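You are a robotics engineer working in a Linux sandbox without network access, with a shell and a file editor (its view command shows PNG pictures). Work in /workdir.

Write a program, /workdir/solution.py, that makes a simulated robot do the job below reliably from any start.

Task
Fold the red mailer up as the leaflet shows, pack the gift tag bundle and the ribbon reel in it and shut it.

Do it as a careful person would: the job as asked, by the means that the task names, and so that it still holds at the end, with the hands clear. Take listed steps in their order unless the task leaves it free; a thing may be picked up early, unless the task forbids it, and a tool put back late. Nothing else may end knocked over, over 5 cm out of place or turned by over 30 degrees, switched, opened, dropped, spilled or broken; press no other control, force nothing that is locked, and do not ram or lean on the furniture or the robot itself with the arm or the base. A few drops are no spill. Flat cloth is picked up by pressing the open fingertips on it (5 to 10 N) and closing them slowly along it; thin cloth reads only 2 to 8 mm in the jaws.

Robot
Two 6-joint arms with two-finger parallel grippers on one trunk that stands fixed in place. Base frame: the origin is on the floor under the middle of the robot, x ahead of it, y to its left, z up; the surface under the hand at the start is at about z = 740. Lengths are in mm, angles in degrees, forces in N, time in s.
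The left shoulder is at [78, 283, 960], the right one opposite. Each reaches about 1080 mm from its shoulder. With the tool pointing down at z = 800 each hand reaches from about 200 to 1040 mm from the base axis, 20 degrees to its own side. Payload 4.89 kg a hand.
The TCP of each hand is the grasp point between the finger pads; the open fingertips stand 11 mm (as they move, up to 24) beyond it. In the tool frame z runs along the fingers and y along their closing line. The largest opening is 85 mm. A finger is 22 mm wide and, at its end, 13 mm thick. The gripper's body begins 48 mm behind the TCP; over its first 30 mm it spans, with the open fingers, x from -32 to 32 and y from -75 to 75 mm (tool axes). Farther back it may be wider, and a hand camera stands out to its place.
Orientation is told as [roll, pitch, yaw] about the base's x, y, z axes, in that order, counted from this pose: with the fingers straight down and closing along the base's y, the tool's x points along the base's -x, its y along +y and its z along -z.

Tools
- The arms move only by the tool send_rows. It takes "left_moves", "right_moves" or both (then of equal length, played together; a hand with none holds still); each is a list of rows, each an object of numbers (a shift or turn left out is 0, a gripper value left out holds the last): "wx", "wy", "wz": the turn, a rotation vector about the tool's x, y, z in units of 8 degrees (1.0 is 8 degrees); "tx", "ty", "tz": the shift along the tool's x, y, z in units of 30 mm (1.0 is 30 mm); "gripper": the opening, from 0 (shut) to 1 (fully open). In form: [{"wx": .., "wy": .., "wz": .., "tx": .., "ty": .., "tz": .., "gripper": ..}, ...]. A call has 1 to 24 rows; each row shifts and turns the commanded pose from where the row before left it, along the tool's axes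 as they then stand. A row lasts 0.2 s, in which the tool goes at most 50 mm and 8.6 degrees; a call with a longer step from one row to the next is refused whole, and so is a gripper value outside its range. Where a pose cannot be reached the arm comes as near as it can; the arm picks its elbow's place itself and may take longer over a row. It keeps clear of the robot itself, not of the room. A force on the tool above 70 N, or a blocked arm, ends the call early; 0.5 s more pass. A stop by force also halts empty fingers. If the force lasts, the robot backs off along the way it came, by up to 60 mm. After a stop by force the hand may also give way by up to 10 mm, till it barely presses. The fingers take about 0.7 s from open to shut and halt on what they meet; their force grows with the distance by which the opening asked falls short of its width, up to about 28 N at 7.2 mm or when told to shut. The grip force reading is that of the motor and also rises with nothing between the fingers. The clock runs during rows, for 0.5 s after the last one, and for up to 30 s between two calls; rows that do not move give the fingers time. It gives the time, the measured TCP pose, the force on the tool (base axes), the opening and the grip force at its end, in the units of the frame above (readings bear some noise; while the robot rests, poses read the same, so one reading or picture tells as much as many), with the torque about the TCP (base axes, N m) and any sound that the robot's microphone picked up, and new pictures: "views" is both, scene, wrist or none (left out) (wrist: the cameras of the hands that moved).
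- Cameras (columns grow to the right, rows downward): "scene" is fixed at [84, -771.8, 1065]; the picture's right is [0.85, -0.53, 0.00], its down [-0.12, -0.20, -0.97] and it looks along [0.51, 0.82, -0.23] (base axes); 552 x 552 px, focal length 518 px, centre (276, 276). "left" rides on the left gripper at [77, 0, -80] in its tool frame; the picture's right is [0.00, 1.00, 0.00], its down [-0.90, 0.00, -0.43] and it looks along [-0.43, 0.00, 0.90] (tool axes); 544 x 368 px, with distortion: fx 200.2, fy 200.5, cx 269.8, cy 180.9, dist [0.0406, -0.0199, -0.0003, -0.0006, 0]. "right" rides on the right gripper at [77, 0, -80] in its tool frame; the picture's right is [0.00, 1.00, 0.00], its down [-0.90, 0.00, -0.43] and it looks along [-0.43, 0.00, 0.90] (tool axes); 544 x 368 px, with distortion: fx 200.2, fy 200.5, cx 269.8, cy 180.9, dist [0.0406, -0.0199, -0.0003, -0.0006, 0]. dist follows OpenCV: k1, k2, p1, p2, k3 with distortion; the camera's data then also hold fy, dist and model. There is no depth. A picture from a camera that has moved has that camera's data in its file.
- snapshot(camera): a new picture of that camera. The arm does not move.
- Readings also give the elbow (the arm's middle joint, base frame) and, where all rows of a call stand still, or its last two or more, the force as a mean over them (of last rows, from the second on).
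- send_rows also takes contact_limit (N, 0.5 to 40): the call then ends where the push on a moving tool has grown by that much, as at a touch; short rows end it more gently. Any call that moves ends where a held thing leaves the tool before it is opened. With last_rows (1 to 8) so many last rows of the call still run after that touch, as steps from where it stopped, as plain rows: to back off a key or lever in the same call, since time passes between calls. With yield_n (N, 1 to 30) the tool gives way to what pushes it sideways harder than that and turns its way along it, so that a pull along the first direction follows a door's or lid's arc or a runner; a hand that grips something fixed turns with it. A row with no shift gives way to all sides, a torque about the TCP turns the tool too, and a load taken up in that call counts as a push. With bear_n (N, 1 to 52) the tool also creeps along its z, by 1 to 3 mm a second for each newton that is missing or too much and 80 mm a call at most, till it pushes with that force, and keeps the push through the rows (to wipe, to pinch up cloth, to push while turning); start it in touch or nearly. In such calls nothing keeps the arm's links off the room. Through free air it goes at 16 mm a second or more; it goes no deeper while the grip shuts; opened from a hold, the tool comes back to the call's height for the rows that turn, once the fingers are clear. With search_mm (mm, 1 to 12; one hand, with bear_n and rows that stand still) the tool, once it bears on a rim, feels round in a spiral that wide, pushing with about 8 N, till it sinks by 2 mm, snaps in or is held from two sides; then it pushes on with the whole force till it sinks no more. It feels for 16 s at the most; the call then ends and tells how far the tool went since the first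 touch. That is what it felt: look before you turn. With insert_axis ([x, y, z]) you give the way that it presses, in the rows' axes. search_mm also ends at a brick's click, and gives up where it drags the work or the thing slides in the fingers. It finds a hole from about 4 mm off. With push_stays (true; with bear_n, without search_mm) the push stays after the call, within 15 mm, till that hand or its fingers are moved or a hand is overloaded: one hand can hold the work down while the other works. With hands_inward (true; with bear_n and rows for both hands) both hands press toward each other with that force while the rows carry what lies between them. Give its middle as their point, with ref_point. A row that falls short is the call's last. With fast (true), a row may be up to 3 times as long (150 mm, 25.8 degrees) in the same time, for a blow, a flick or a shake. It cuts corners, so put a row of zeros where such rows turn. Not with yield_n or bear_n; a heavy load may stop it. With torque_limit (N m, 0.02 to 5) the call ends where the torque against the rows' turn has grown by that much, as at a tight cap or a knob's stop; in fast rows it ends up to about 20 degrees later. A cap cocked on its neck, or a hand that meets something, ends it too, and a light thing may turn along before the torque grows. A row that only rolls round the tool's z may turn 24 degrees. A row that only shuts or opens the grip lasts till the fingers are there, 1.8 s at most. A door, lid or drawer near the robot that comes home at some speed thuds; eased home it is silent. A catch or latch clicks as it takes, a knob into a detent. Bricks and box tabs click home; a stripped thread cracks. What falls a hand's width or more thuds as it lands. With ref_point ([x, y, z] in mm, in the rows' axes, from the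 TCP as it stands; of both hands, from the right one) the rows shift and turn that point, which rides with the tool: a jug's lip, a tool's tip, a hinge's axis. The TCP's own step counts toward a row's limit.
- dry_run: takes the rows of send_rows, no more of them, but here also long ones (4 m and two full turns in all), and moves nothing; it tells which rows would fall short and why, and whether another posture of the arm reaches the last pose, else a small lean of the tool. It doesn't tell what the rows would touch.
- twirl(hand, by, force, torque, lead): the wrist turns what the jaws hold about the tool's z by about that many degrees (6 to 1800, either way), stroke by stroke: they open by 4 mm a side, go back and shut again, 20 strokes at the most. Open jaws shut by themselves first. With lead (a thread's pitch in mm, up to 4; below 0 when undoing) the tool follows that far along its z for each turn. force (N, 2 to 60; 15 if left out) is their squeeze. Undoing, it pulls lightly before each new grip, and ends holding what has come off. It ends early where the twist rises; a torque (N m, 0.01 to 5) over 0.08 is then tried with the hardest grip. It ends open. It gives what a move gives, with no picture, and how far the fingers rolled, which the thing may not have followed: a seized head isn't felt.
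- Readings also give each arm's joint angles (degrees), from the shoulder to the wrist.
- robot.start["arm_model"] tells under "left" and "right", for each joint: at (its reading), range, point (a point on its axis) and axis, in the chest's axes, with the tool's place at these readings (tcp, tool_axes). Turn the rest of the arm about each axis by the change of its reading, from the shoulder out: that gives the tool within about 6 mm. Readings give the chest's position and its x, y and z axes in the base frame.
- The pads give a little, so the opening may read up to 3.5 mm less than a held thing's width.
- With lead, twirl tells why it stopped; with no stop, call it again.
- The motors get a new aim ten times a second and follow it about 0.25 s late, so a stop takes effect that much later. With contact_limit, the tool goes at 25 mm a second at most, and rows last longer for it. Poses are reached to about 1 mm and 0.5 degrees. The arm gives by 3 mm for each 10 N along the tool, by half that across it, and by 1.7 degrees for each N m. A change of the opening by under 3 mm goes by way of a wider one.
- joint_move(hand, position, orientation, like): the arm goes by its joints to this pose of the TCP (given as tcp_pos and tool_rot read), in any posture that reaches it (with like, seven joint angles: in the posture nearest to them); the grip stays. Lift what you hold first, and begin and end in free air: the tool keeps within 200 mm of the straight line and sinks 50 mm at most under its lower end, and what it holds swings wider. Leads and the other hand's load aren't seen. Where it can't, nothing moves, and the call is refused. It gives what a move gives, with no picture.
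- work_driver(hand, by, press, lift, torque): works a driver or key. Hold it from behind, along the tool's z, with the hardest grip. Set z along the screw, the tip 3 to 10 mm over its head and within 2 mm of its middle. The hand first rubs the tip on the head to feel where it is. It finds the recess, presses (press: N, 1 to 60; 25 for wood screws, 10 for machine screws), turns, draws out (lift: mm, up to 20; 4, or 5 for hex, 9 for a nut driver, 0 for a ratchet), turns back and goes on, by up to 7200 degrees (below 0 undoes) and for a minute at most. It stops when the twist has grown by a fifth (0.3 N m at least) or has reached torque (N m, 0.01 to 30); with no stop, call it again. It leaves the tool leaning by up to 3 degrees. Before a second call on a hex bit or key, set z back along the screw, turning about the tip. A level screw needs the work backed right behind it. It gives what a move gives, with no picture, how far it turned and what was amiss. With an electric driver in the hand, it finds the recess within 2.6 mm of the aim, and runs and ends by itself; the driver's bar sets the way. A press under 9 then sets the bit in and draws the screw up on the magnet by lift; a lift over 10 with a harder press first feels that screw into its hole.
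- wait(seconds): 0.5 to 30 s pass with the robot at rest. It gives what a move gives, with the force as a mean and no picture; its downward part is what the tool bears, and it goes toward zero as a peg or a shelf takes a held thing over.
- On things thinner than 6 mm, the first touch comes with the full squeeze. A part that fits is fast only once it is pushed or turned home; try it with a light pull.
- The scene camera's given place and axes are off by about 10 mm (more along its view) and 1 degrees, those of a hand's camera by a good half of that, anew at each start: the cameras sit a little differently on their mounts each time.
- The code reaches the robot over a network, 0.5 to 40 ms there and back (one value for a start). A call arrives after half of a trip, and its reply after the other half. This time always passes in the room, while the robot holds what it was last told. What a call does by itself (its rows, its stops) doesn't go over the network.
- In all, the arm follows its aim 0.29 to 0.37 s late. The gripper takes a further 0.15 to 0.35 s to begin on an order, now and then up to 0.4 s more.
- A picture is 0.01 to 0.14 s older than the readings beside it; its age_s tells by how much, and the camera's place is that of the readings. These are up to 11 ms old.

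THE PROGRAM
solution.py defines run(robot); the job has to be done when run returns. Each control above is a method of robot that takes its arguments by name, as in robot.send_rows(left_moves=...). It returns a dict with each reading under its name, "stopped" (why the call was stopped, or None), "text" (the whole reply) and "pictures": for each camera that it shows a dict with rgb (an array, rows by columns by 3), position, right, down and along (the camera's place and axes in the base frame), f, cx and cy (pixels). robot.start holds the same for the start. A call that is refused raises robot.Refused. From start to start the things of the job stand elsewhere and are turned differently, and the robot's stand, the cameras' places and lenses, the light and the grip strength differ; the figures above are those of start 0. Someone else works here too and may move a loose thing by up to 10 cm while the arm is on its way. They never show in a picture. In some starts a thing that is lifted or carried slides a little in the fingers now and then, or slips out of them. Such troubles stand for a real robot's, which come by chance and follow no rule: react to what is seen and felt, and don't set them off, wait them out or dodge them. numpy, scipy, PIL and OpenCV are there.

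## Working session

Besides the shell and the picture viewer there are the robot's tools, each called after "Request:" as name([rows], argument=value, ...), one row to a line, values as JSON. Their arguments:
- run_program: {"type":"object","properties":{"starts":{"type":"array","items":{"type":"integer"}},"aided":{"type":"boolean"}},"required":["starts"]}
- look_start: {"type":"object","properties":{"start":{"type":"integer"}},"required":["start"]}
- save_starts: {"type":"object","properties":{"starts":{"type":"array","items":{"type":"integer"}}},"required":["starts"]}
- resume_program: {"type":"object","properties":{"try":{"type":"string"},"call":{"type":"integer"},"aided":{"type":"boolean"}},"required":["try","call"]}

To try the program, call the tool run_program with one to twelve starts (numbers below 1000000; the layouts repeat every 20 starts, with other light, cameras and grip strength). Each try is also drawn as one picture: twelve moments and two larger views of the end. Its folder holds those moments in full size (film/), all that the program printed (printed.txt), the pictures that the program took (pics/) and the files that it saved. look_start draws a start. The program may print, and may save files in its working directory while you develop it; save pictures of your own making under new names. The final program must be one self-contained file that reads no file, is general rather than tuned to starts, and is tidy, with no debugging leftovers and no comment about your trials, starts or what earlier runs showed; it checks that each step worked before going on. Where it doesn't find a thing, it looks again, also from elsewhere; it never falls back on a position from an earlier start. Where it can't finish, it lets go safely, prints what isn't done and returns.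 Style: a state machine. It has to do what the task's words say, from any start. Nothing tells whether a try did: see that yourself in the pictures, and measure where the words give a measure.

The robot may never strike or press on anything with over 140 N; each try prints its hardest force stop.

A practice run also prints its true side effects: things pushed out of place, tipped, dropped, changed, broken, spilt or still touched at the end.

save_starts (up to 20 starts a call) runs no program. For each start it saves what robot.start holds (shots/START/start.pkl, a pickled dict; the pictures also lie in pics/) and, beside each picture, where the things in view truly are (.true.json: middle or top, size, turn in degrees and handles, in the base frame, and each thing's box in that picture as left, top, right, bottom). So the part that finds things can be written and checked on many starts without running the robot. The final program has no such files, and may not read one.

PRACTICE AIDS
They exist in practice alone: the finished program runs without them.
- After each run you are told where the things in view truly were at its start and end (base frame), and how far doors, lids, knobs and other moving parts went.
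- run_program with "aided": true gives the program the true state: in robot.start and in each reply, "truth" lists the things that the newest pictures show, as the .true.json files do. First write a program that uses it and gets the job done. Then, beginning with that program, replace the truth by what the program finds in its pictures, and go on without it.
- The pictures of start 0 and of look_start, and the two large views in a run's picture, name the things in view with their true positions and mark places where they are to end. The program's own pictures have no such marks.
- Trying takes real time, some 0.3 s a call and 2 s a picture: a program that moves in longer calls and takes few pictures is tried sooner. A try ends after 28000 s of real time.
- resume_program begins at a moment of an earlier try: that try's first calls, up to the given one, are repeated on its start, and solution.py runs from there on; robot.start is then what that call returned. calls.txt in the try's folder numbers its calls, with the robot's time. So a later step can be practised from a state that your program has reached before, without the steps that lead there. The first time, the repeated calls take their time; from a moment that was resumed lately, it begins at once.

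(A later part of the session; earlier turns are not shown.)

```bash
cd /workdir && ./L 066_start145 0 200 | cut -c1-220
```

```text
== survey at call 0
#1 3s travel<overview L(-287,-19,329.2)o85 R(95,-31,329.1)o85 M[518, -96, 741, -88, 0] BUN[454, 215, 748, -24, 0] REEL[391, -355, 749, 78, 0] LEAF[849, -128, 873, -82, 0]
#4 6s travel<overview L(-260,111,329.8)o85 R(78,99,331.5)o85
#7 9s survey L(-131,43,160.9)o85 R(122,36,157.9)o85 M[521, -95, 741, -88, 0]
#10 13s survey L(-114,33,161.5)o85 R(106,23,160.2)o85
   find reel [ 396. -355.] -90 err [5. 0.] False
   find bundle [453. 212.] -117 err [-1. -3.] -3
   table 294.0 [[796.0, -352.0], [730.0, 60.0]] err(0.8,0.8,0.7)  {'left': array([ 1. , -2.5, -6. ,  0.2, -0. ,  0.1]), 'right': array([-0.1,  0.8, 13. , -0.4,  0.2, -0.6])}
== fold_front at call 12
#13 21s travel<fold_front L(-27,30,11.4)o0 R(22,-128,43.6)o0 M[527, -93, 741, -88, 0]
#14 23s press<fold_front L(-27,30,6.5)o0 F(-1.3,-4.1,21.0)
   locate #16 moved 7.8 share 0.98 0.00 err(0.2,2.0,0.3) 
#17 25s pry<raise_panel R(19,-122,22.3)o0
#18 28s feel<pry R(19,-124,-0.4)o0 STOP M[529, -94, 741, -87, 0]
#19 30s pry<raise_panel R(18,-119,-0.5)o0 F(1.6,-6.8,1.3)
#20 31s pry<raise_panel R(18,-123,0.2)o0
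#21 34s pry<raise_panel R(18,-104,35.0)o0
#22 36s pry<raise_panel R(18,-124,15.5)o0
#23 37s pry<raise_panel R(17,-125,20.9)o0
#24 40s feel<pry R(17,-125,-0.3)o0 STOP
#25 42s pry<raise_panel R(17,-118,-0.1)o0 F(-0.4,-1.2,-0.1)
#26 43s pry<raise_panel R(18,-119,-0.2)o0 F(-1.1,-7.6,1.1) M[531, -94, 741, -87, 0]
#27 44s pry<raise_panel R(18,-124,0.2)o0
#28 48s pry<raise_panel R(18,-107,33.8)o0 F(2.1,-11.3,6.7) front=38
#29 49s pry<raise_panel R(18,-124,15.7)o0 front=14
#30 53s raise_panel<fold_front R(18,-31,24.0)o0 F(0.8,-6.8,3.5) LFE=-10 front=144 RFE=-10
#31 55s wait<fold_front L(-27,30,6.2)o0 F(-1.6,1.6,29.1) R(18,-30,24.0)o0 F(-0.2,-5.0,2.8) LFE=-14 RFE=-14
#32 57s fold_front R(17,-89,45.1)o0 LFE=-0 front=78 RFE=-0
== free_mailer at call 32
#33 60s travel<free_mailer R(5,208,9.7)o0 LEAF[856, -109, 873, -76, 0]
#34 62s ease_off<travel L(-31,29,14.0)o0 flap=2 M[532, -96, 742, -86, 0]
#35 65s travel<approach L(-76,-62,56.0)o35 M[550, -129, 741, -76, 0]
   locate #37 moved 58.0 share 0.99 0.02 err(-0.8,-0.7,0.4) 
!! free_mailer: the mailer has been moved
== recover at call 37
#38 68s withdraw<recover L(-77,-62,58.0)o51
#39 71s withdraw<recover L(-98,-60,244.9)o51 F(-0.9,-0.5,0.9)
#40 74s withdraw<recover R(24,194,244.1)o0
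#41 78s travel<overview L(-324,19,330.2)o85 R(44,-73,331.3)o85
#44 80s travel<overview L(-273,142,330.5)o85 R(57,59,330.2)o85
   locate #46 moved 5.0 share 0.99 0.06 err(1.1,3.7,0.5) 
   find reel [ 396. -355.] -90 err [5. 0.] False
   find bundle [453. 212.] -117 err [-1. -3.] -3
#47 88s travel<inspect L(-93,119,129.7)o85 R(123,-29,129.8)o85
   locate #49 moved 3.5 share 0.99 0.09 err(1.7,0.7,0.9) 
== clear_away reel at call 49
#50 94s travel<stand_aside L(-477,-20,179.1)o85
#51 97s travel<sight R(193,-155,110.9)o85
   find reel [ 392.5 -355.5] -90 err [ 1.5 -0.5] False
#53 102s pick<clear_away R(184,-206,44.4)o78
   find reel [ 390. -355.] -90 err [-1.  0.] False
#55 104s pick<clear_away R(181,-209,12.9)o78
#56 105s grip<pick R(182,-210,5.9)o52
#57 110s travel<carry R(238,-177,90.8)o52 REEL[435, -402, 834, -157, 0]
#58 116s set_down<clear_away R(234,-176,20.0)o52 REEL[435, -399, 763, -157, 0]
#59 118s set_down<clear_away R(234,-176,5.9)o52 STOP REEL[436, -399, 749, -157, 0]
#60 119s set_down<clear_away R(234,-176,7.1)o58
#61 121s set_down<clear_away R(234,-176,87.6)o58 F(-0.5,-1.2,-0.5)
#62 123s travel<sight R(246,-128,111.0)o85
   find reel [ 438.5 -399. ] -90 err [2.5 0. ] False
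== free_mailer at call 63
#64 127s travel<free_mailer R(19,191,9.8)o0
#65 131s travel<approach L(-26,-56,54.3)o35
   locate #67 moved 2.2 share 1.00 0.01 err(0.8,1.6,0.2) 
#68 134s approach<pinch L(-8,-50,8.0)o35
#69 135s grip<shut_on_card L(-7,-51,6.5)o2 F(-0.6,-1.6,0.3) front=86
#70 137s free_mailer L(-7,-52,7.8)o2 F(0.8,5.6,-0.1) front=85 M[543, -129, 742, -76, 1] LEAF[849, -109, 873, -76, 0]
#71 138s free_mailer L(-7,-52,10.3)o2 F(2.8,22.0,-0.6) front=82 M[538, -129, 744, -76, 1] LEAF[844, -108, 873, -76, 0]
#72 140s free_mailer L(-7,-54,11.3)o5 F(4.6,30.5,-0.7) front=78 M[535, -129, 745, -76, 1] LEAF[841, -108, 873, -76, 0]
#73 142s free_mailer L(-7,-55,11.9)o8 F(4.9,34.7,-0.8) front=74
#74 143s free_mailer L(-7,-58,11.9)o12 F(5.1,36.3,-0.8) front=70 M[533, -129, 746, -76, 1] LEAF[839, -108, 873, -76, 0]
#75 147s free_mailer L(-7,-59,11.8)o14 F(3.4,35.8,-0.7) front=67
#76 151s free_mailer L(-6,-62,12.1)o19 F(4.9,36.4,-0.9) front=62
#77 155s free_mailer L(-7,-63,12.0)o21 F(4.9,36.6,-0.9) front=60
#78 159s free_mailer L(-7,-66,12.2)o23 F(4.3,35.2,-0.6) front=56
#79 162s free_mailer L(-8,-70,12.1)o24 F(4.0,29.6,-0.1) front=52 M[533, -129, 741, -76, 0]
#80 164s free_mailer L(-8,-77,13.8)o27 F(1.5,24.9,4.2) front=43
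#81 165s free_mailer L(-9,-77,14.4)o27 F(2.8,19.6,6.5)
#82 168s grip<let_go L(-9,-81,19.1)o35 F(0.4,2.6,2.0) [left hand out of reach, approached as far as the arm can: row 1 (row 1: the arm can't take that pose from this posture; short by 0.0 mm and ] fro
!! free_mailer: the arm was stopped: left hand out of reach, approached as far as the arm can: row 1 (row 1: the arm can't take that pose from this posture; short by 0.0 mm and 4.0 degrees)
== recover at call 82
#83 170s withdraw<recover L(-9,-82,21.2)o51 front=61
#84 173s withdraw<recover L(-31,-101,236.5)o51
#85 176s withdraw<recover R(42,199,242.5)o0
#86 179s travel<overview L(-322,13,322.5)o85 R(45,-66,326.8)o85
#89 182s travel<overview L(-270,147,331.6)o85 R(61,63,331.2)o85
   locate #91 moved 83.9 share 0.99 0.06 err(1.2,4.3,0.9) 
   find reel [ 441. -397.] -90 err [5. 2.] False
   find bundle [453. 212.] -117 err [-1. -3.] -3
#92 189s travel<inspect L(-92,121,129.0)o85 R(122,-25,129.8)o85
   locate #94 moved 3.7 share 0.99 0.08 err(1.5,0.9,1.2) 
== fold_front at call 94
#95 192s travel<fold_front L(-29,34,8.8)o0 R(23,-123,44.3)o0
#96 194s press<fold_front L(-29,34,6.4)o0 F(-4.1,-5.5,22.4)
   locate #98 moved 3.2 share 0.97 0.01 err(0.8,3.1,0.7) 
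#99 200s raise_panel<fold_front R(22,-29,24.3)o0 F(0.2,-7.5,3.7) LFE=-14 front=146 RFE=-14 M[545, -128, 741, -75, 0]
#100 202s wait<fold_front L(-28,34,6.4)o0 F(-3.1,-3.5,28.4) R(21,-28,23.9)o0 F(0.4,-5.9,3.3) LFE=-20 RFE=-20
#101 204s fold_front R(20,-86,45.3)o0 LFE=-5 front=83 RFE=-5
== free_mailer at call 101
#102 208s travel<free_mailer R(8,199,14.0)o0 F(-0.0,-2.0,3.4) LEAF[852, -106, 873, -75, 0]
#103 209s ease_off<travel L(-31,32,12.8)o0
#104 212s travel<approach L(-26,-58,56.4)o35 M[547, -127, 741, -76, 0]
   locate #106 moved 2.7 share 0.99 0.02 err(0.9,2.0,0.6) LFE:0/-5 RFE:0/-5
#107 215s approach<pinch L(-9,-47,8.7)o35
#108 216s grip<shut_on_card L(-8,-52,6.9)o2 F(-1.4,-2.6,0.0) front=86 M[550, -126, 741, -76, 0] LEAF[855, -106, 873, -76, 0]
#109 218s free_mailer L(-8,-51,8.0)o2 F(1.5,10.2,0.6) front=84 M[544, -127, 742, -76, 0] LEAF[850, -106, 873, -76, 0]
#110 220s free_mailer L(-9,-53,9.4)o4 F(3.2,27.2,-0.1) front=80 M[539, -127, 743, -75, 0] LEAF[845, -105, 873, -75, 0]
#111 221s free_mailer L(-9,-55,10.6)o6 F(3.8,33.0,-0.5) front=76 M[537, -127, 744, -75, 1] LEAF[843, -105, 873, -75, 0]
#112 223s free_mailer L(-9,-56,9.8)o9 F(4.5,35.0,-0.7) front=74
#113 226s free_mailer L(-9,-59,10.3)o13 F(4.1,35.0,-0.3) front=69
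#114 230s free_mailer L(-9,-61,10.9)o16 F(4.9,35.6,-0.5) front=65
#115 234s free_mailer L(-9,-63,10.4)o21 F(3.6,35.7,-0.5) front=60 M[535, -127, 745, -75, 1]
#116 238s free_mailer L(-9,-65,10.4)o24 F(4.0,35.4,-0.5) front=56
#117 242s free_mailer L(-10,-70,11.1)o25 F(4.3,30.7,0.9) front=52 M[536, -127, 741, -75, 0]
#118 243s free_mailer L(-10,-70,11.3)o25 F(2.2,22.2,5.3)
#119 245s grip<let_go L(-9,-78,12.3)o35 F(0.5,8.1,1.6) front=47 M[545, -126, 741, -76, 0] LEAF[851, -105, 873, -76, 0]
#120 246s let_go<free_mailer L(-26,-91,54.9)o35 front=66 lid=2
#121 251s travel<overview L(-318,29,323.2)o85 R(51,-69,330.4)o85
#124 254s travel<overview L(-270,145,331.1)o85 R(61,63,329.2)o85
   locate #126 moved 85.9 share 0.99 0.06 err(1.0,3.9,0.9) 
   find reel [ 441. -397.] -90 err [5. 2.] False
   find bundle [453. 212.] -117 err [-1. -3.] -3
   table 294.0 [[793.0, -224.0], [714.0, 76.0]] err(1.0,3.9,0.9)  {'left': array([ 1. , -2.5, -6. ,  0.2, -0. ,  0.1]), 'right': array([-0.1,  0.8, 13. , -0.4,  0.2, -0.6])}
== fold_front at call 126
#127 262s travel<fold_front L(-26,38,8.5)o0 R(24,-121,45.6)o0
#128 264s press<fold_front L(-26,39,6.5)o0 F(-4.1,-5.7,23.1)
   locate #130 moved 2.2 share 0.97 0.01 err(0.6,2.3,0.6) 
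#131 270s raise_panel<fold_front R(20,-28,22.9)o0 F(2.4,-8.1,4.0) LFE=-19 front=148 RFE=-19 M[547, -125, 741, -76, 0]
#132 272s wait<fold_front L(-26,39,6.4)o0 F(-3.8,-4.2,29.1) R(20,-27,22.3)o0 F(1.3,-6.4,4.0) LFE=-26 RFE=-26
#133 273s fold_front R(21,-85,42.4)o0 LFE=-9 front=86 RFE=-9
== free_mailer at call 133
#134 277s travel<free_mailer R(-2,199,13.9)o0 F(0.4,-6.4,10.7) LEAF[853, -104, 873, -76, 0]
#135 279s ease_off<travel L(-25,32,13.8)o0 M[551, -120, 741, -77, 0] LEAF[858, -104, 873, -77, 0]
#136 282s travel<approach L(-22,-58,55.1)o35
   locate #138 moved 8.8 share 0.99 0.03 err(0.2,2.1,0.5) front:80/86 LFE:0/-9 RFE:0/-9
#139 284s approach<pinch L(-9,-50,8.8)o35
#140 286s grip<shut_on_card L(-8,-51,7.3)o2 F(-0.6,-1.7,0.2)
#141 288s free_mailer L(-9,-51,8.8)o2 F(0.9,14.2,0.2) front=84 M[547, -121, 742, -76, 1] LEAF[853, -104, 873, -76, 0]
#142 290s free_mailer L(-9,-54,10.7)o5 F(1.9,28.4,-0.4) front=78 M[543, -123, 744, -76, 1] LEAF[849, -104, 873, -76, 0]
#143 291s free_mailer L(-8,-56,12.1)o7 F(2.8,34.2,-0.8) front=74
#144 292s free_mailer L(-9,-58,11.6)o10 F(3.2,35.2,-0.5) front=71 M[541, -124, 745, -76, 1] LEAF[847, -104, 873, -76, 0]
#145 296s free_mailer L(-8,-60,12.0)o14 F(2.0,35.1,-0.6) front=68
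#146 300s free_mailer L(-8,-62,12.2)o18 F(3.4,35.3,-0.8) front=63
#147 304s free_mailer L(-8,-64,12.2)o23 F(2.7,36.0,-0.9) front=58
#148 308s free_mailer L(-9,-67,12.3)o24 F(2.5,35.3,-0.7) front=55
#149 312s free_mailer L(-9,-72,12.4)o25 F(3.3,29.1,1.0) LFE=-5 front=50 RFE=-5 flap=2 M[541, -124, 741, -76, 0]
#150 313s free_mailer L(-9,-71,13.1)o24 F(1.0,21.1,5.2)
#151 315s grip<let_go L(-9,-79,14.7)o36 F(0.5,6.8,2.2) flap=3 M[550, -122, 741, -76, 0] LEAF[856, -103, 873, -76, 0]
#152 316s let_go<free_mailer L(-26,-93,54.3)o36 front=65
#153 321s travel<overview L(-313,26,322.2)o85 R(52,-72,328.4)o85 front=69
#156 324s travel<overview L(-267,138,329.7)o85 R(64,54,329.5)o85
   locate #158 moved 87.2 share 0.99 0.06 err(1.1,3.9,0.5) LFE:0/-6 RFE:0/-6
   find reel [ 441. -397.] -90 err [5. 2.] False
   find bundle [453. 212.] -117 err [-1. -3.] -3
   table 294.0 [[796.0, -220.0], [719.0, 76.0]] err(1.1,3.9,0.5) LFE:0/-6 RFE:0/-6 {'left': array([ 1. , -2.5, -6. ,  0.2, -0. ,  0.1]), 'right': array([-0.1,  0.8, 13. , -0.4,  0.2, -0.6])}
== fold_front at call 158
#159 332s travel<fold_front L(-28,37,12.3)o0 R(23,-119,44.9)o0
#160 334s press<fold_front L(-28,37,6.3)o0 F(-4.2,-4.9,21.2)
   locate #162 moved 2.9 share 0.98 0.01 err(0.4,1.7,0.1) LFE:0/-6 RFE:0/-6
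#163 340s raise_panel<fold_front R(21,-28,25.1)o0 F(-0.2,-4.6,2.5) LFE=-16 front=146 RFE=-16
#164 341s wait<fold_front L(-28,37,6.3)o0 F(-2.9,-4.4,29.0) R(21,-27,25.0)o0 F(-0.6,-4.1,2.5) LFE=-20 RFE=-20
#165 343s fold_front R(20,-85,45.6)o0 LFE=-9 front=86 RFE=-9
== free_mailer at call 165
#166 347s travel<free_mailer R(2,199,14.7)o0 F(-0.2,-3.8,6.5)
#167 348s ease_off<travel L(-29,36,12.5)o0
#168 351s travel<approach L(-27,-52,57.0)o35
   locate #170 moved 1.8 share 0.99 0.03 err(0.2,2.0,-0.4) front:80/86 LFE:0/-9 RFE:0/-9
#171 354s approach<pinch L(-10,-51,8.9)o35
#172 355s grip<shut_on_card L(-10,-51,7.6)o2 F(-1.4,-1.8,1.0) M[551, -120, 741, -76, 0]
#173 357s free_mailer L(-10,-52,8.6)o2 F(1.6,19.1,-0.1) front=84 M[548, -121, 742, -76, 0]
#174 359s free_mailer L(-9,-54,9.6)o5 F(2.6,29.2,0.1) front=78 M[545, -122, 743, -76, 0] LEAF[852, -103, 873, -76, 0]
#175 360s free_mailer L(-9,-57,10.2)o9 F(2.9,34.0,-0.3) front=73 LEAF[850, -103, 873, -76, 0]
#176 362s free_mailer L(-9,-60,10.5)o14 F(3.5,35.1,-0.3) front=67 M[543, -123, 744, -76, 0]
#177 366s free_mailer L(-9,-62,10.6)o18 F(2.3,34.9,-0.6) front=63
#178 367s free_mailer L(-9,-64,9.9)o21 F(1.8,35.7,-0.6) front=60
#179 371s free_mailer L(-9,-66,10.6)o24 F(2.1,35.1,-0.4) front=55
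#180 375s free_mailer L(-9,-71,11.1)o26 F(1.4,30.9,0.9) LFE=-5 front=51 RFE=-5 M[543, -123, 741, -76, 0]
#181 376s free_mailer L(-10,-70,12.1)o24 F(-0.9,20.4,5.1) front=54
#182 378s grip<let_go L(-9,-77,13.4)o36 F(-0.1,7.4,0.9) M[550, -120, 741, -76, 0] LEAF[856, -102, 873, -76, 0]
#183 379s let_go<free_mailer L(-23,-91,54.9)o36 front=67 M[552, -117, 741, -77, 0] LEAF[858, -103, 873, -77, 0]
#184 384s travel<overview L(-310,17,324.0)o85 R(55,-76,328.1)o85 front=69
#187 387s travel<overview L(-265,131,329.7)o85 R(66,56,329.8)o85
   locate #189 moved 83.6 share 0.99 0.06 err(1.1,3.9,0.9) LFE:0/-6 RFE:0/-6
   find reel [ 441. -397.] -90 err [5. 2.] False
   find bundle [453. 212.] -117 err [-1. -3.] -3
   table 294.0 [[796.0, -212.0], [722.0, 76.0]] err(1.1,3.9,0.9) LFE:0/-6 RFE:0/-6 {'left': array([ 1. , -2.5, -6. ,  0.2, -0. ,  0.1]), 'right': array([-0.1,  0.8, 13. , -0.4,  0.2, -0.6])}
== fold_front at call 189
#190 396s travel<fold_front L(-32,41,8.8)o0 R(24,-122,45.9)o0
#191 397s press<fold_front L(-32,41,6.5)o0 F(-4.1,-5.7,22.5)
   locate #193 moved 2.6 share 0.98 0.00 err(0.6,2.0,0.6) LFE:0/-6 RFE:0/-6
#194 404s raise_panel<fold_front R(20,-28,24.1)o0 F(0.3,-5.7,3.3) LFE=-18 front=146 RFE=-18
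#195 405s wait<fold_front L(-32,40,6.5)o0 F(-4.1,-6.4,29.7) R(20,-28,23.8)o0 F(0.5,-5.3,2.9) LFE=-23 RFE=-23
#196 407s fold_front R(21,-86,45.3)o0 LFE=-9 front=87 RFE=-9
#197 408s ease_off<withdraw L(-33,41,13.8)o0
#198 412s withdraw L(-56,61,244.5)o0
#199 414s withdraw R(22,-85,244.5)o0
!! Not done: free_mailer and the steps after it.
TRUE LFE=-9 front=87 RFE=-9 lid=1 flap=4
```

```bash
cd /workdir && ls -d runs/*start5 runs/*start25 runs/*start45 runs/*start65 runs/*start85 runs/*start1[0246]5 2>/dev/null; ls runs/066_start145; cat runs/066_start145/*.txt | tail -5; cat src/b_vision.py | sed -n 270,386p
```

```text
runs/012_start25
runs/042_start65
runs/045_start65
runs/047_start65
runs/056_start65
runs/058_start85
runs/059_start85
runs/060_start85
runs/061_start85
runs/062_start105
runs/065_start125
runs/066_start145
runs/066_start165
calls.txt
film
film.png
log.pkl
log.txt
pics
printed.txt
solution.py
states.pkl
!! Not done: free_mailer and the steps after it.
TRUE LFE=-9 front=87 RFE=-9 lid=1 flap=4
free_mailer: the mailer has been moved
free_mailer: the arm was stopped: left hand out of reach, approached as far as the arm can: row 1 (row 1: the arm can't take that pose from this postu
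Not done: free_mailer and the steps after it.


def silhouettes(views, mailer, shrink=1):
    """The mailer's mask in each view, `shrink` times smaller than the picture."""
    points = np.concatenate([DENSE_OUTLINES[name] @ R.T + t for name, (R, t) in mailer.frames().items()])
    for view in views:
        mask = np.zeros(view.rgb[::shrink, ::shrink].shape[:2], np.uint8)
        pixels = np.round(np.clip(view.project(points)[0], -2000, 2000) * 8 / shrink).astype(np.int32)
        for outline in np.split(pixels, OUTLINE_ENDS):
            cv2.fillPoly(mask, [outline], 1, shift=3)
        yield mask


def covered(views, mailer):
    """For each pixel that the mailer would cover: 1 if it is red, -1 if it is mat, and less for other colours."""
    return np.concatenate([view.signs[mask > 0] for view, mask in zip(views, silhouettes(views, mailer, 2))])


def red_share(views, mailer):
    inside = covered(views, mailer)
    return (inside == 1).sum() / ((np.abs(inside) == 1).sum() + 100)


def stray_share(views, mailer):
    """How much of the red on and around the mailer lies outside its silhouette."""
    near = stray = 0
    for view, mask in zip(views, silhouettes(views, mailer, 2)):
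        gaps = cv2.distanceTransform(1 - mask, cv2.DIST_L2, 3)[view.signs == 1]
        near, stray = near + (gaps < 20).sum(), stray + ((gaps > 2) & (gaps < 20)).sum()
    return stray / max(near, 1)


def search_mailer(views, mailer, creases=()):
    """Looks for a pose, and angles of `creases`, that explain the red in the pictures clearly better than `mailer`."""
    area = np.abs(covered(views, mailer)).sum()

    def best_of(first, others, margin=0.0):
        candidates = [first, *others]
        scores = [covered(views, candidate).sum() for candidate in candidates]
        return candidates[np.argmax(scores)] if max(scores) > scores[0] + margin * area else first

    def refolded(best):
        for name in list(creases) * 2:
            best = best_of(best, [best.but({name: angle}) for angle in range(0, 97, 6)], 0.007)
        return best

    shifts = range(-100, 101, 50)
    moved = best_of(mailer, [mailer.but({"x": mailer["x"] + x, "y": mailer["y"] + y}) for x in shifts for y in shifts])
    for size in (24, 24, 24, 12, 12, 12, 6, 6, 6, 3, 3):
        for key, step in (("x", size), ("y", size), ("yaw", size / 2)):
            moved = best_of(moved, [moved.but({key: moved[key] + way * step}) for way in (-1, 1)])
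    return best_of(refolded(mailer), [refolded(moved)], 0.06)


Match = namedtuple("Match", "index lift pixel normal")


def match_edges(view, mailer, reach):
    """Pairs points of the mailer's silhouette with the red border seen within `reach` pixels of each."""
    points, outward, faces = edges(mailer)
    lift = np.sign(((view.position - points) * faces).sum(1))[:, None] * CARD / 2
    points = points + lift * faces
    pixel, seen = view.project(points)
    tangent = view.project(points + np.cross(faces, outward))[0] - pixel
    normal = tangent[:, ::-1] * (1, -1) / (np.linalg.norm(tangent, axis=1)[:, None] + 1e-9)
    normal *= np.sign(((view.project(points + outward)[0] - pixel) * normal).sum(1))[:, None]
    mask, = silhouettes([view], mailer)

    def covered(offset):
        return map_coordinates(mask, (pixel + offset * normal).T[::-1], order=0, mode="nearest") > 0

    index = np.flatnonzero(seen & covered(-3) & ~covered(2) & ~covered(4))
    steps = np.arange(-reach - 3, reach + 3.1, 0.5)
    rgb = view.colours(pixel[index, None] + steps[:, None] * normal[index, None])
    red, each = rgb[..., 0] - rgb[..., 1], np.arange(len(index))
    drop = (red[:, 4:-8] - red[:, 8:-4]) * (is_red(rgb[:, :-12]) & (redness(rgb[:, 12:]) < 0.1))
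    at = (drop * (1 - 0.4 * np.abs(steps[6:-6]) / reach)).argmax(1) + 6
    inside, outside = red[each, at - 6], red[each, at + 6]
    share = sum(red[each, at + k] - outside for k in range(-5, 6)) / np.maximum(inside - outside, 1)
    found = pixel[index] + (steps[at] + (share - 5.5) / 2)[:, None] * normal[index]
    good = (drop[each, at - 6] > 15) & (rgb[each, at + 6, 1] > 1.25 * rgb[each, at - 6, 1] + 8)
    return Match(index[good], lift[index[good]], found[good], normal[index[good]])


def fit_mailer(views, mailer, spread, mounts=None, reaches=(14, 10, 7, 5, 4, 3, 3)):
    """Fits the values named in `spread` (name -> how far it may be off) to the pictures, and `mounts` if given.

    Returns the fitted mailer and the number of edge points that agree with it."""
    keys, hands = list(spread), list(mounts or ())
    start = np.concatenate([[mailer[key] for key in keys], *(mounts[hand] for hand in hands)])
    prior = 1 / np.concatenate([list(spread.values()), [6, 6, 6, 0.7, 0.7, 0.7] * len(hands)])

    def apply(values):
        for hand, mount in zip(hands, values[len(keys):].reshape(-1, 6)):
            mounts[hand] = mount.copy()
        for view in views if hands else ():
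            view.remount(mounts[view.hand])
        return mailer.but(dict(zip(keys, values)))

    def errors(values):
        points, _, faces = edges(apply(values))
        return np.concatenate([((view.project(points[m.index] + m.lift * faces[m.index])[0] - m.pixel) * m.normal).sum(1)
                               for view, m in zip(views, matches)])

    values = start.copy()
    for reach in reaches:
        matches = [match_edges(view, apply(values), reach) for view in views]
        error = errors(values)
        slope = np.stack([(errors(values + 0.01 * unit) - error) / 0.01 for unit in np.eye(len(values))], 1)
        step = np.zeros(len(values))
        for _ in range(8):
            weight = 1 / (1 + ((error + slope @ step) / (reach / 4)) ** 2)
            step = -np.linalg.solve(slope.T @ (slope * weight[:, None]) + np.diag(prior ** 2),
                                    slope.T @ (error * weight) + prior ** 2 * (values - start))
        values = values + step
    agreeing = int((np.abs(errors(values)) < 1.2).sum())
    return apply(values), agreeing
```

```bash
cd /workdir && ./L 066_start165 0 75 | cut -c1-200
```

```text
== survey at call 0
#1 3s travel<overview L(-287,-15,329.7)o85 R(93,-30,330.5)o85 M[516, -96, 741, -88, 0] BUN[454, 215, 748, -24, 0] REEL[391, -355, 749, 78, 0]
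#4 5s travel<overview L(-263,110,330.5)o85 R(79,101,328.2)o85 flap=2 M[518, -96, 741, -88, 0] LEAF[849, -128, 873, -82, 0]
#7 9s survey L(-122,41,157.9)o85 R(131,31,162.6)o85
#10 12s survey L(-105,29,159.1)o85 R(115,20,161.3)o85 M[521, -95, 741, -88, 0]
   find reel [ 396. -355.] -90 err [5. 0.] False
   find bundle [456. 212.] -117 err [ 2. -3.] -3
   table 294.0 [[792.0, -348.0], [730.0, 68.0]] err(0.7,0.8,0.6)  {'left': array([ 5.1, -1.9, -2.6, -0.1,  0.4, -0.5]), 'right': array([ 1.4,  5.6,  6.5, -0.2,  0.4, -0.1])}
== fold_front at call 12
#13 20s travel<fold_front L(-26,33,10.8)o0 R(24,-127,46.2)o0 M[525, -94, 741, -88, 0]
#14 22s press<fold_front L(-27,33,6.5)o0 F(-4.1,-4.2,21.5)
   locate #16 moved 7.0 share 0.99 0.00 err(0.2,2.5,0.7) 
#17 24s pry<raise_panel R(19,-123,21.4)o0 M[527, -95, 741, -87, 0]
#18 27s feel<pry R(19,-125,-0.2)o0 F(0.2,0.2,-1.3) STOP
#19 28s pry<raise_panel R(19,-119,0.1)o0 F(-0.1,-7.3,0.1)
#20 30s pry<raise_panel R(18,-123,0.4)o0 M[529, -95, 741, -87, 0]
#21 33s pry<raise_panel R(17,-104,35.2)o0 front=11
#22 34s pry<raise_panel R(16,-125,16.9)o0
#23 35s pry<raise_panel R(16,-126,22.1)o0
#24 38s feel<pry R(16,-126,-0.4)o0 STOP
#25 40s pry<raise_panel R(16,-118,-0.4)o0 F(0.8,-2.3,0.7)
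#26 41s pry<raise_panel R(16,-118,-0.4)o0 F(0.4,-6.8,1.3)
#27 42s pry<raise_panel R(15,-122,0.3)o0
#28 46s pry<raise_panel R(16,-103,32.9)o0 F(0.2,-2.8,-0.5) front=45
#29 47s pry<raise_panel R(15,-122,16.1)o0 F(0.8,1.0,0.3) front=18
#30 51s raise_panel<fold_front R(18,-31,24.1)o0 F(-1.2,-7.0,2.8) LFE=-9 RFE=-9 front=144
#31 53s wait<fold_front L(-27,33,6.5)o0 F(-1.6,1.9,28.7) R(18,-30,23.9)o0 F(-0.3,-5.0,2.9) LFE=-14 RFE=-14
#32 55s fold_front R(16,-88,45.8)o0 LFE=-0 RFE=-0 front=78
== free_mailer at call 32
#33 58s travel<free_mailer R(2,209,11.6)o0 flap=-0 LEAF[855, -108, 873, -76, 0]
#34 60s ease_off<travel L(-31,30,14.2)o0 flap=1 M[530, -97, 742, -86, 0]
#35 63s travel<approach L(-35,-55,55.5)o35 M[531, -100, 742, -85, 0]
   locate #37 moved 10.1 share 1.00 0.02 err(-0.3,2.1,0.1) 
#38 66s approach<pinch L(-13,-49,9.2)o35 M[532, -102, 742, -84, 0]
#39 67s grip<shut_on_card L(-14,-52,8.2)o2 front=86 M[534, -102, 742, -84, 0]
#40 69s free_mailer L(-13,-52,8.0)o2 F(-0.7,5.7,0.5) flap=3 M[524, -103, 742, -84, 1] LEAF[850, -109, 873, -76, 0]
#41 70s free_mailer L(-12,-51,7.8)o2 F(-0.6,6.9,0.2) M[512, -104, 742, -84, 1]
#42 72s free_mailer L(-12,-51,8.3)o2 F(-0.8,6.9,0.2) M[501, -105, 742, -84, 1]
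#43 74s free_mailer L(-12,-51,7.7)o2 flap=1 M[487, -109, 742, -85, 0] LEAF[860, -104, 873, -77, 0]
#44 76s free_mailer L(-12,-51,7.2)o2 M[475, -110, 741, -85, 0]
#45 77s free_mailer L(-12,-51,7.1)o2 M[463, -111, 741, -85, 0]
#46 79s free_mailer L(-12,-51,7.4)o2 M[451, -113, 741, -85, 0]
#47 80s free_mailer L(-12,-51,7.4)o2
#48 81s grip<let_go L(-13,-51,8.6)o35 front=78
#49 82s let_go<free_mailer L(-30,-54,54.9)o35
#50 87s travel<overview L(-298,66,330.7)o85 R(81,32,329.0)o85
#53 90s travel<overview L(-268,194,330.4)o85 R(71,165,329.4)o85
   locate #55 moved 8.2 share 0.99 0.01 err(0.5,4.3,0.6) 
   find reel [ 396. -355.] -90 err [5. 0.] False
   find bundle [456. 212.] -117 err [ 2. -3.] -3
   table 296.0 [[799.0, -232.0], [726.0, 72.0]] err(0.5,4.3,0.6)  {'left': array([ 5.1, -1.9, -2.6, -0.1,  0.4, -0.5]), 'right': array([ 1.4,  5.6,  6.5, -0.2,  0.4, -0.1])}
== clear_away reel at call 55
#56 96s travel<stand_aside L(-442,5,177.6)o85
#57 100s travel<sight R(240,-27,110.8)o85
   find reel [ 394.  -355.5] -90 err [ 3.  -0.5] False
#59 104s pick<clear_away R(237,-76,45.2)o78
   find reel [ 387. -355.] -90 err [-4.  0.] False
#61 106s pick<clear_away R(236,-83,44.2)o78
   find reel [ 387.5 -356. ] -90 err [-3.5 -1. ] False
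#63 108s pick<clear_away R(237,-83,12.5)o78
#64 110s grip<pick R(238,-84,5.7)o52
#65 115s travel<carry R(257,-40,90.9)o52 REEL[430, -373, 834, -157, 0]
#66 120s set_down<clear_away R(257,-41,19.5)o52 REEL[429, -373, 763, -157, 0]
#67 122s set_down<clear_away R(256,-41,5.5)o52 STOP REEL[429, -372, 749, -157, 0]
#68 124s set_down<clear_away R(256,-41,6.8)o59
#69 125s set_down<clear_away R(257,-41,88.1)o59
#70 127s travel<sight R(261,7,110.5)o85
   find reel [ 431.5 -372.5] -90 err [ 2.5 -0.5] False
== clear_away bundle at call 71
#72 130s travel<stand_aside R(213,-54,180.4)o85
#73 132s travel<sight L(-297,75,110.7)o85
   find bundle [454. 213.] -112 err [ 0. -2.] 2
#75 135s pick<clear_away L(-333,16,43.0)o70
   find bundle [454.5 215. ] -112 err [0.5 0. ] 2
```

View /workdir/runs/066_start145/film.png

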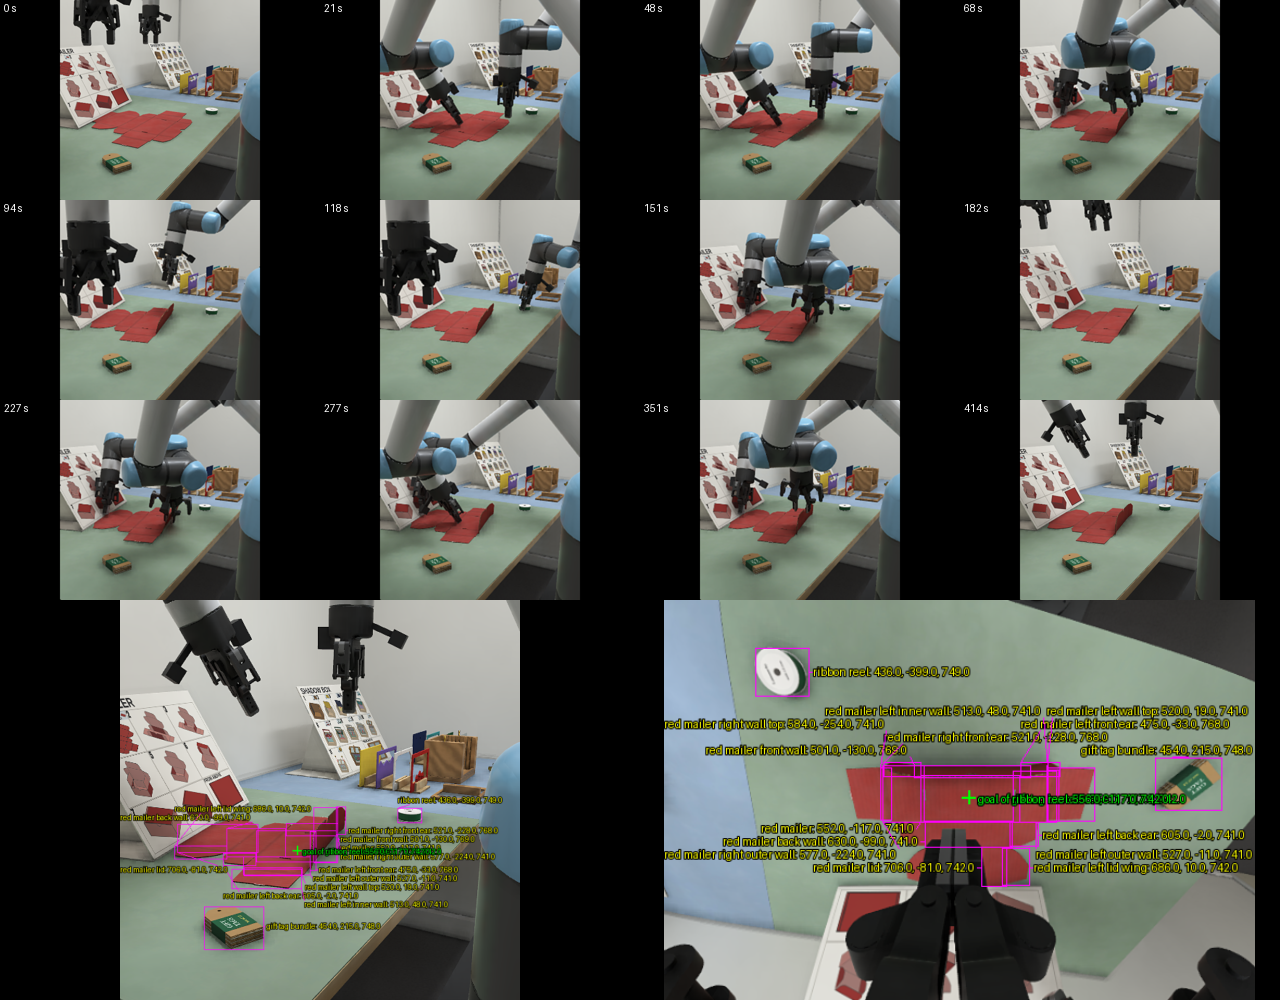

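```bash
cd /workdir && sed -n 150,270p src/b_vision.py; ls runs/066_start145/pics | head -60; ls runs/066_start145/film
```

```text
        if score[cell] > best[0]:
            best = (score[cell], Mailer(*ground.points[cell][:2], TABLE_Z, yaw))
    return best


def polygon(*corners):
    return np.array([(x, y, 0.0) for x, y in corners])


# hold: where along its length (Y) it is taken; lean: how far the hand then leans toward the robot;
# least: the lowest score of its parts that counts as a find.
Item = namedtuple("Item", "title width length height hold lean least parts")
ITEMS = {
    "reel": Item("ribbon reel", 52, 52, 18, 0, 12, 0.6,
                 {is_pale: [polygon(*((26 * cos(a), 26 * sin(a)) for a in range(0, 360, 15)))]}),
    "bundle": Item("gift tag bundle", 44, 80, 16, -18, 0, 0.4,
                   {is_band: [polygon((-22, -26), (22, -26), (22, 10), (-22, 10))],
                    is_kraft: [polygon((-22, -40), (22, -40), (22, -26), (-22, -26)),
                               polygon((-22, 10), (22, 10), (22, 30), (12, 40), (-12, 40), (-22, 30))]}),
}
WHOLE_TABLE = (620, 0), vec(440, 640)


def find_blank(views):
    """The flat blank's rough pose, or None."""
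    parts = {is_red: list(Mailer(0, 0, 0, 0).outlines().values())}
    score, blank = find_shape(views, Ground(*WHOLE_TABLE, 4, TABLE_Z), parts, range(-180, 180, 4), 16)
    return blank if score > 0.5 else None


def find_item(views, name, area=WHOLE_TABLE, cell=3.0):
    """The frame of an item that lies flat, with its Y along the item and away from the robot, or None."""
    item = ITEMS[name]
    yaws = [FACING] if item.width == item.length else np.arange(-180, 180, 3 * cell)
    score, frame = find_shape(views, Ground(*area, cell, TABLE_Z + item.height), item.parts, yaws, 9)
    return frame.but({"yaw": FACING + wrap(2 * (frame["yaw"] - FACING)) / 2}) if score > item.least else None


def footprint(name, frame):
    x, y = ITEMS[name].width / 2, ITEMS[name].length / 2
    return frame.to_world(polygon((-x, -y), (x, -y), (x, y), (-x, y)))


def front_line(ground, mask):
    """The two ends of the longest straight piece of the mask's border toward the robot, or None."""
    columns = np.flatnonzero(mask.sum(0) > 3)
    if len(columns) < 25:
        return None
    x, y, _ = ground.points[mask.argmax(0)[columns], columns].T
    offsets = x - np.linspace(-0.4, 0.4, 81)[:, None] * y
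    fellows = (np.abs(offsets[:, :, None] - offsets[:, None]) < ground.cell).reshape(-1, len(x))
    on_line = np.flatnonzero(fellows[fellows.sum(1).argmax()])
    on_line = max(np.split(on_line, np.flatnonzero(np.diff(y[on_line]) > 90) + 1), key=len)
    ends = y[on_line][[0, -1]]
    return polygon(*zip(np.polyval(np.polyfit(y[on_line], x[on_line], 1), ends) - ground.cell / 2, ends))


class Table:
    """The green mat: how much room each place on it has, its front edge, and the foot of the leaflet."""

    def __init__(self, views, things):
        self.ground = ground = Ground(*WHOLE_TABLE, 4, TABLE_Z)
        x, y, _ = np.moveaxis(ground.points, -1, 0)
        mat = ground.depth((ground.votes(views, is_mat) > 0).any(0)) > 6
        middle = np.flatnonzero(mat.any(0) & (np.abs(y[0]) < 350))
        if not len(middle):
            raise Trouble("the mat was not found")
        self.edge = float(np.percentile(x[mat.argmax(0)[middle], 0], 25)) - 6
        loose = (ground.depth(ground.mask(things) == 0) < 25) & (x > self.edge)
        self.room = ground.depth(mat | loose)
        white = (ground.evidence(views, is_white) > 0) & ~mat
        self.foot = front_line(ground, white & (x > self.edge + 200) & (x < self.edge + 600) & (np.abs(y) < 440))
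        self.back = self.edge + 500 if self.foot is None else self.foot[:, 0].min()

    def snag(self, mailer):
        """A frame on the leaflet's foot where that stands on the mailer or touches it, or None."""
        if self.foot is None:
            return None
        line = np.linspace(*self.foot, 100)
        gaps = self.ground.depth(self.ground.mask(mailer.outlines().values()) == 0)
        near = gaps[tuple(np.round((line[:, :2] - self.ground.corner) / self.ground.cell).astype(int).T)] < 7
        x, y, _ = self.foot[0] - self.foot[1]
        return Mailer(*line[near].mean(0)[:2], TABLE_Z, np.degrees(np.arctan2(y, x))) if near.any() else None


def edge_table():
    """Points along the panels' outlines in the flat blank: panel name, point and outward normal of each."""
    names, points, normals = [], [], []
    for name, (_, _, _, outline) in PANELS.items():
        corners = np.array([(x, y, CARD / 2) for x, y in outline])
        sense = np.sign(cv2.contourArea(corners[:, :2].astype(np.float32), oriented=True))
        for a, b in zip(corners, np.roll(corners, -1, 0)):
            length = np.linalg.norm(b - a)
            count = int(length / 4)
            for along in (np.arange(count) + 0.5) / max(count, 1):
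                point = a + (b - a) * along
                if not (abs(point[0]) > EDGE_X - 1 and abs(point[1]) < 12):
                    names.append(name)
                    points.append(point)
                    normals.append(sense * np.cross(b - a, (0, 0, 1)) / length)
    return np.array(names), np.array(points), np.array(normals)


EDGE_PANELS, EDGE_POINTS, EDGE_NORMALS = edge_table()
EDGES_OF = {name: np.flatnonzero(EDGE_PANELS == name) for name in PANELS}


def edges(mailer):
    """The outline points in the base frame, with their outward normals and their panels' normals."""
    points, outward, faces = np.empty((3, *EDGE_POINTS.shape))
    for name, (R, t) in mailer.frames().items():
        own = EDGES_OF[name]
        points[own], outward[own], faces[own] = EDGE_POINTS[own] @ R.T + t, EDGE_NORMALS[own] @ R.T, R[:, 2]
    return points, outward, faces


DENSE_OUTLINES = {name: np.concatenate([np.linspace(a, b, int(np.linalg.norm(b - a) / 40) + 1, endpoint=False)
                                        for a, b in zip(outline, np.roll(outline, -1, 0))])
                  for name, outline in Mailer(0, 0, 0, 0).outlines().items()}
OUTLINE_ENDS = np.cumsum([len(outline) for outline in DENSE_OUTLINES.values()])[:-1]

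000_left.json
000_left.png
000_right.json
000_right.png
000_scene.json
000_scene.png
002_left.json
002_left.png
003_right.json
003_right.png
006_left.json
006_left.png
007_right.json
007_right.png
009_left.json
009_left.png
010_right.json
010_right.png
013_left.json
013_left.png
014_right.json
014_right.png
018_left.json
018_left.png
019_right.json
019_right.png
045_left.json
045_left.png
046_right.json
046_right.png
053_left.json
053_left.png
054_right.json
054_right.png
057_left.json
057_left.png
058_right.json
058_right.png
061_left.json
061_left.png
062_right.json
062_right.png
066_right.json
066_right.png
069_right.json
069_right.png
080_right.json
080_right.png
084_left.json
084_left.png
085_right.json
085_right.png
110_left.json
110_left.png
111_right.json
111_right.png
114_left.json
114_left.png
115_right.json
115_right.png
00_0s.png
01_21s.png
02_48s.png
03_68s.png
04_94s.png
05_118s.png
06_151s.png
07_182s.png
08_227s.png
09_277s.png
10_351s.png
11_414s.png
```

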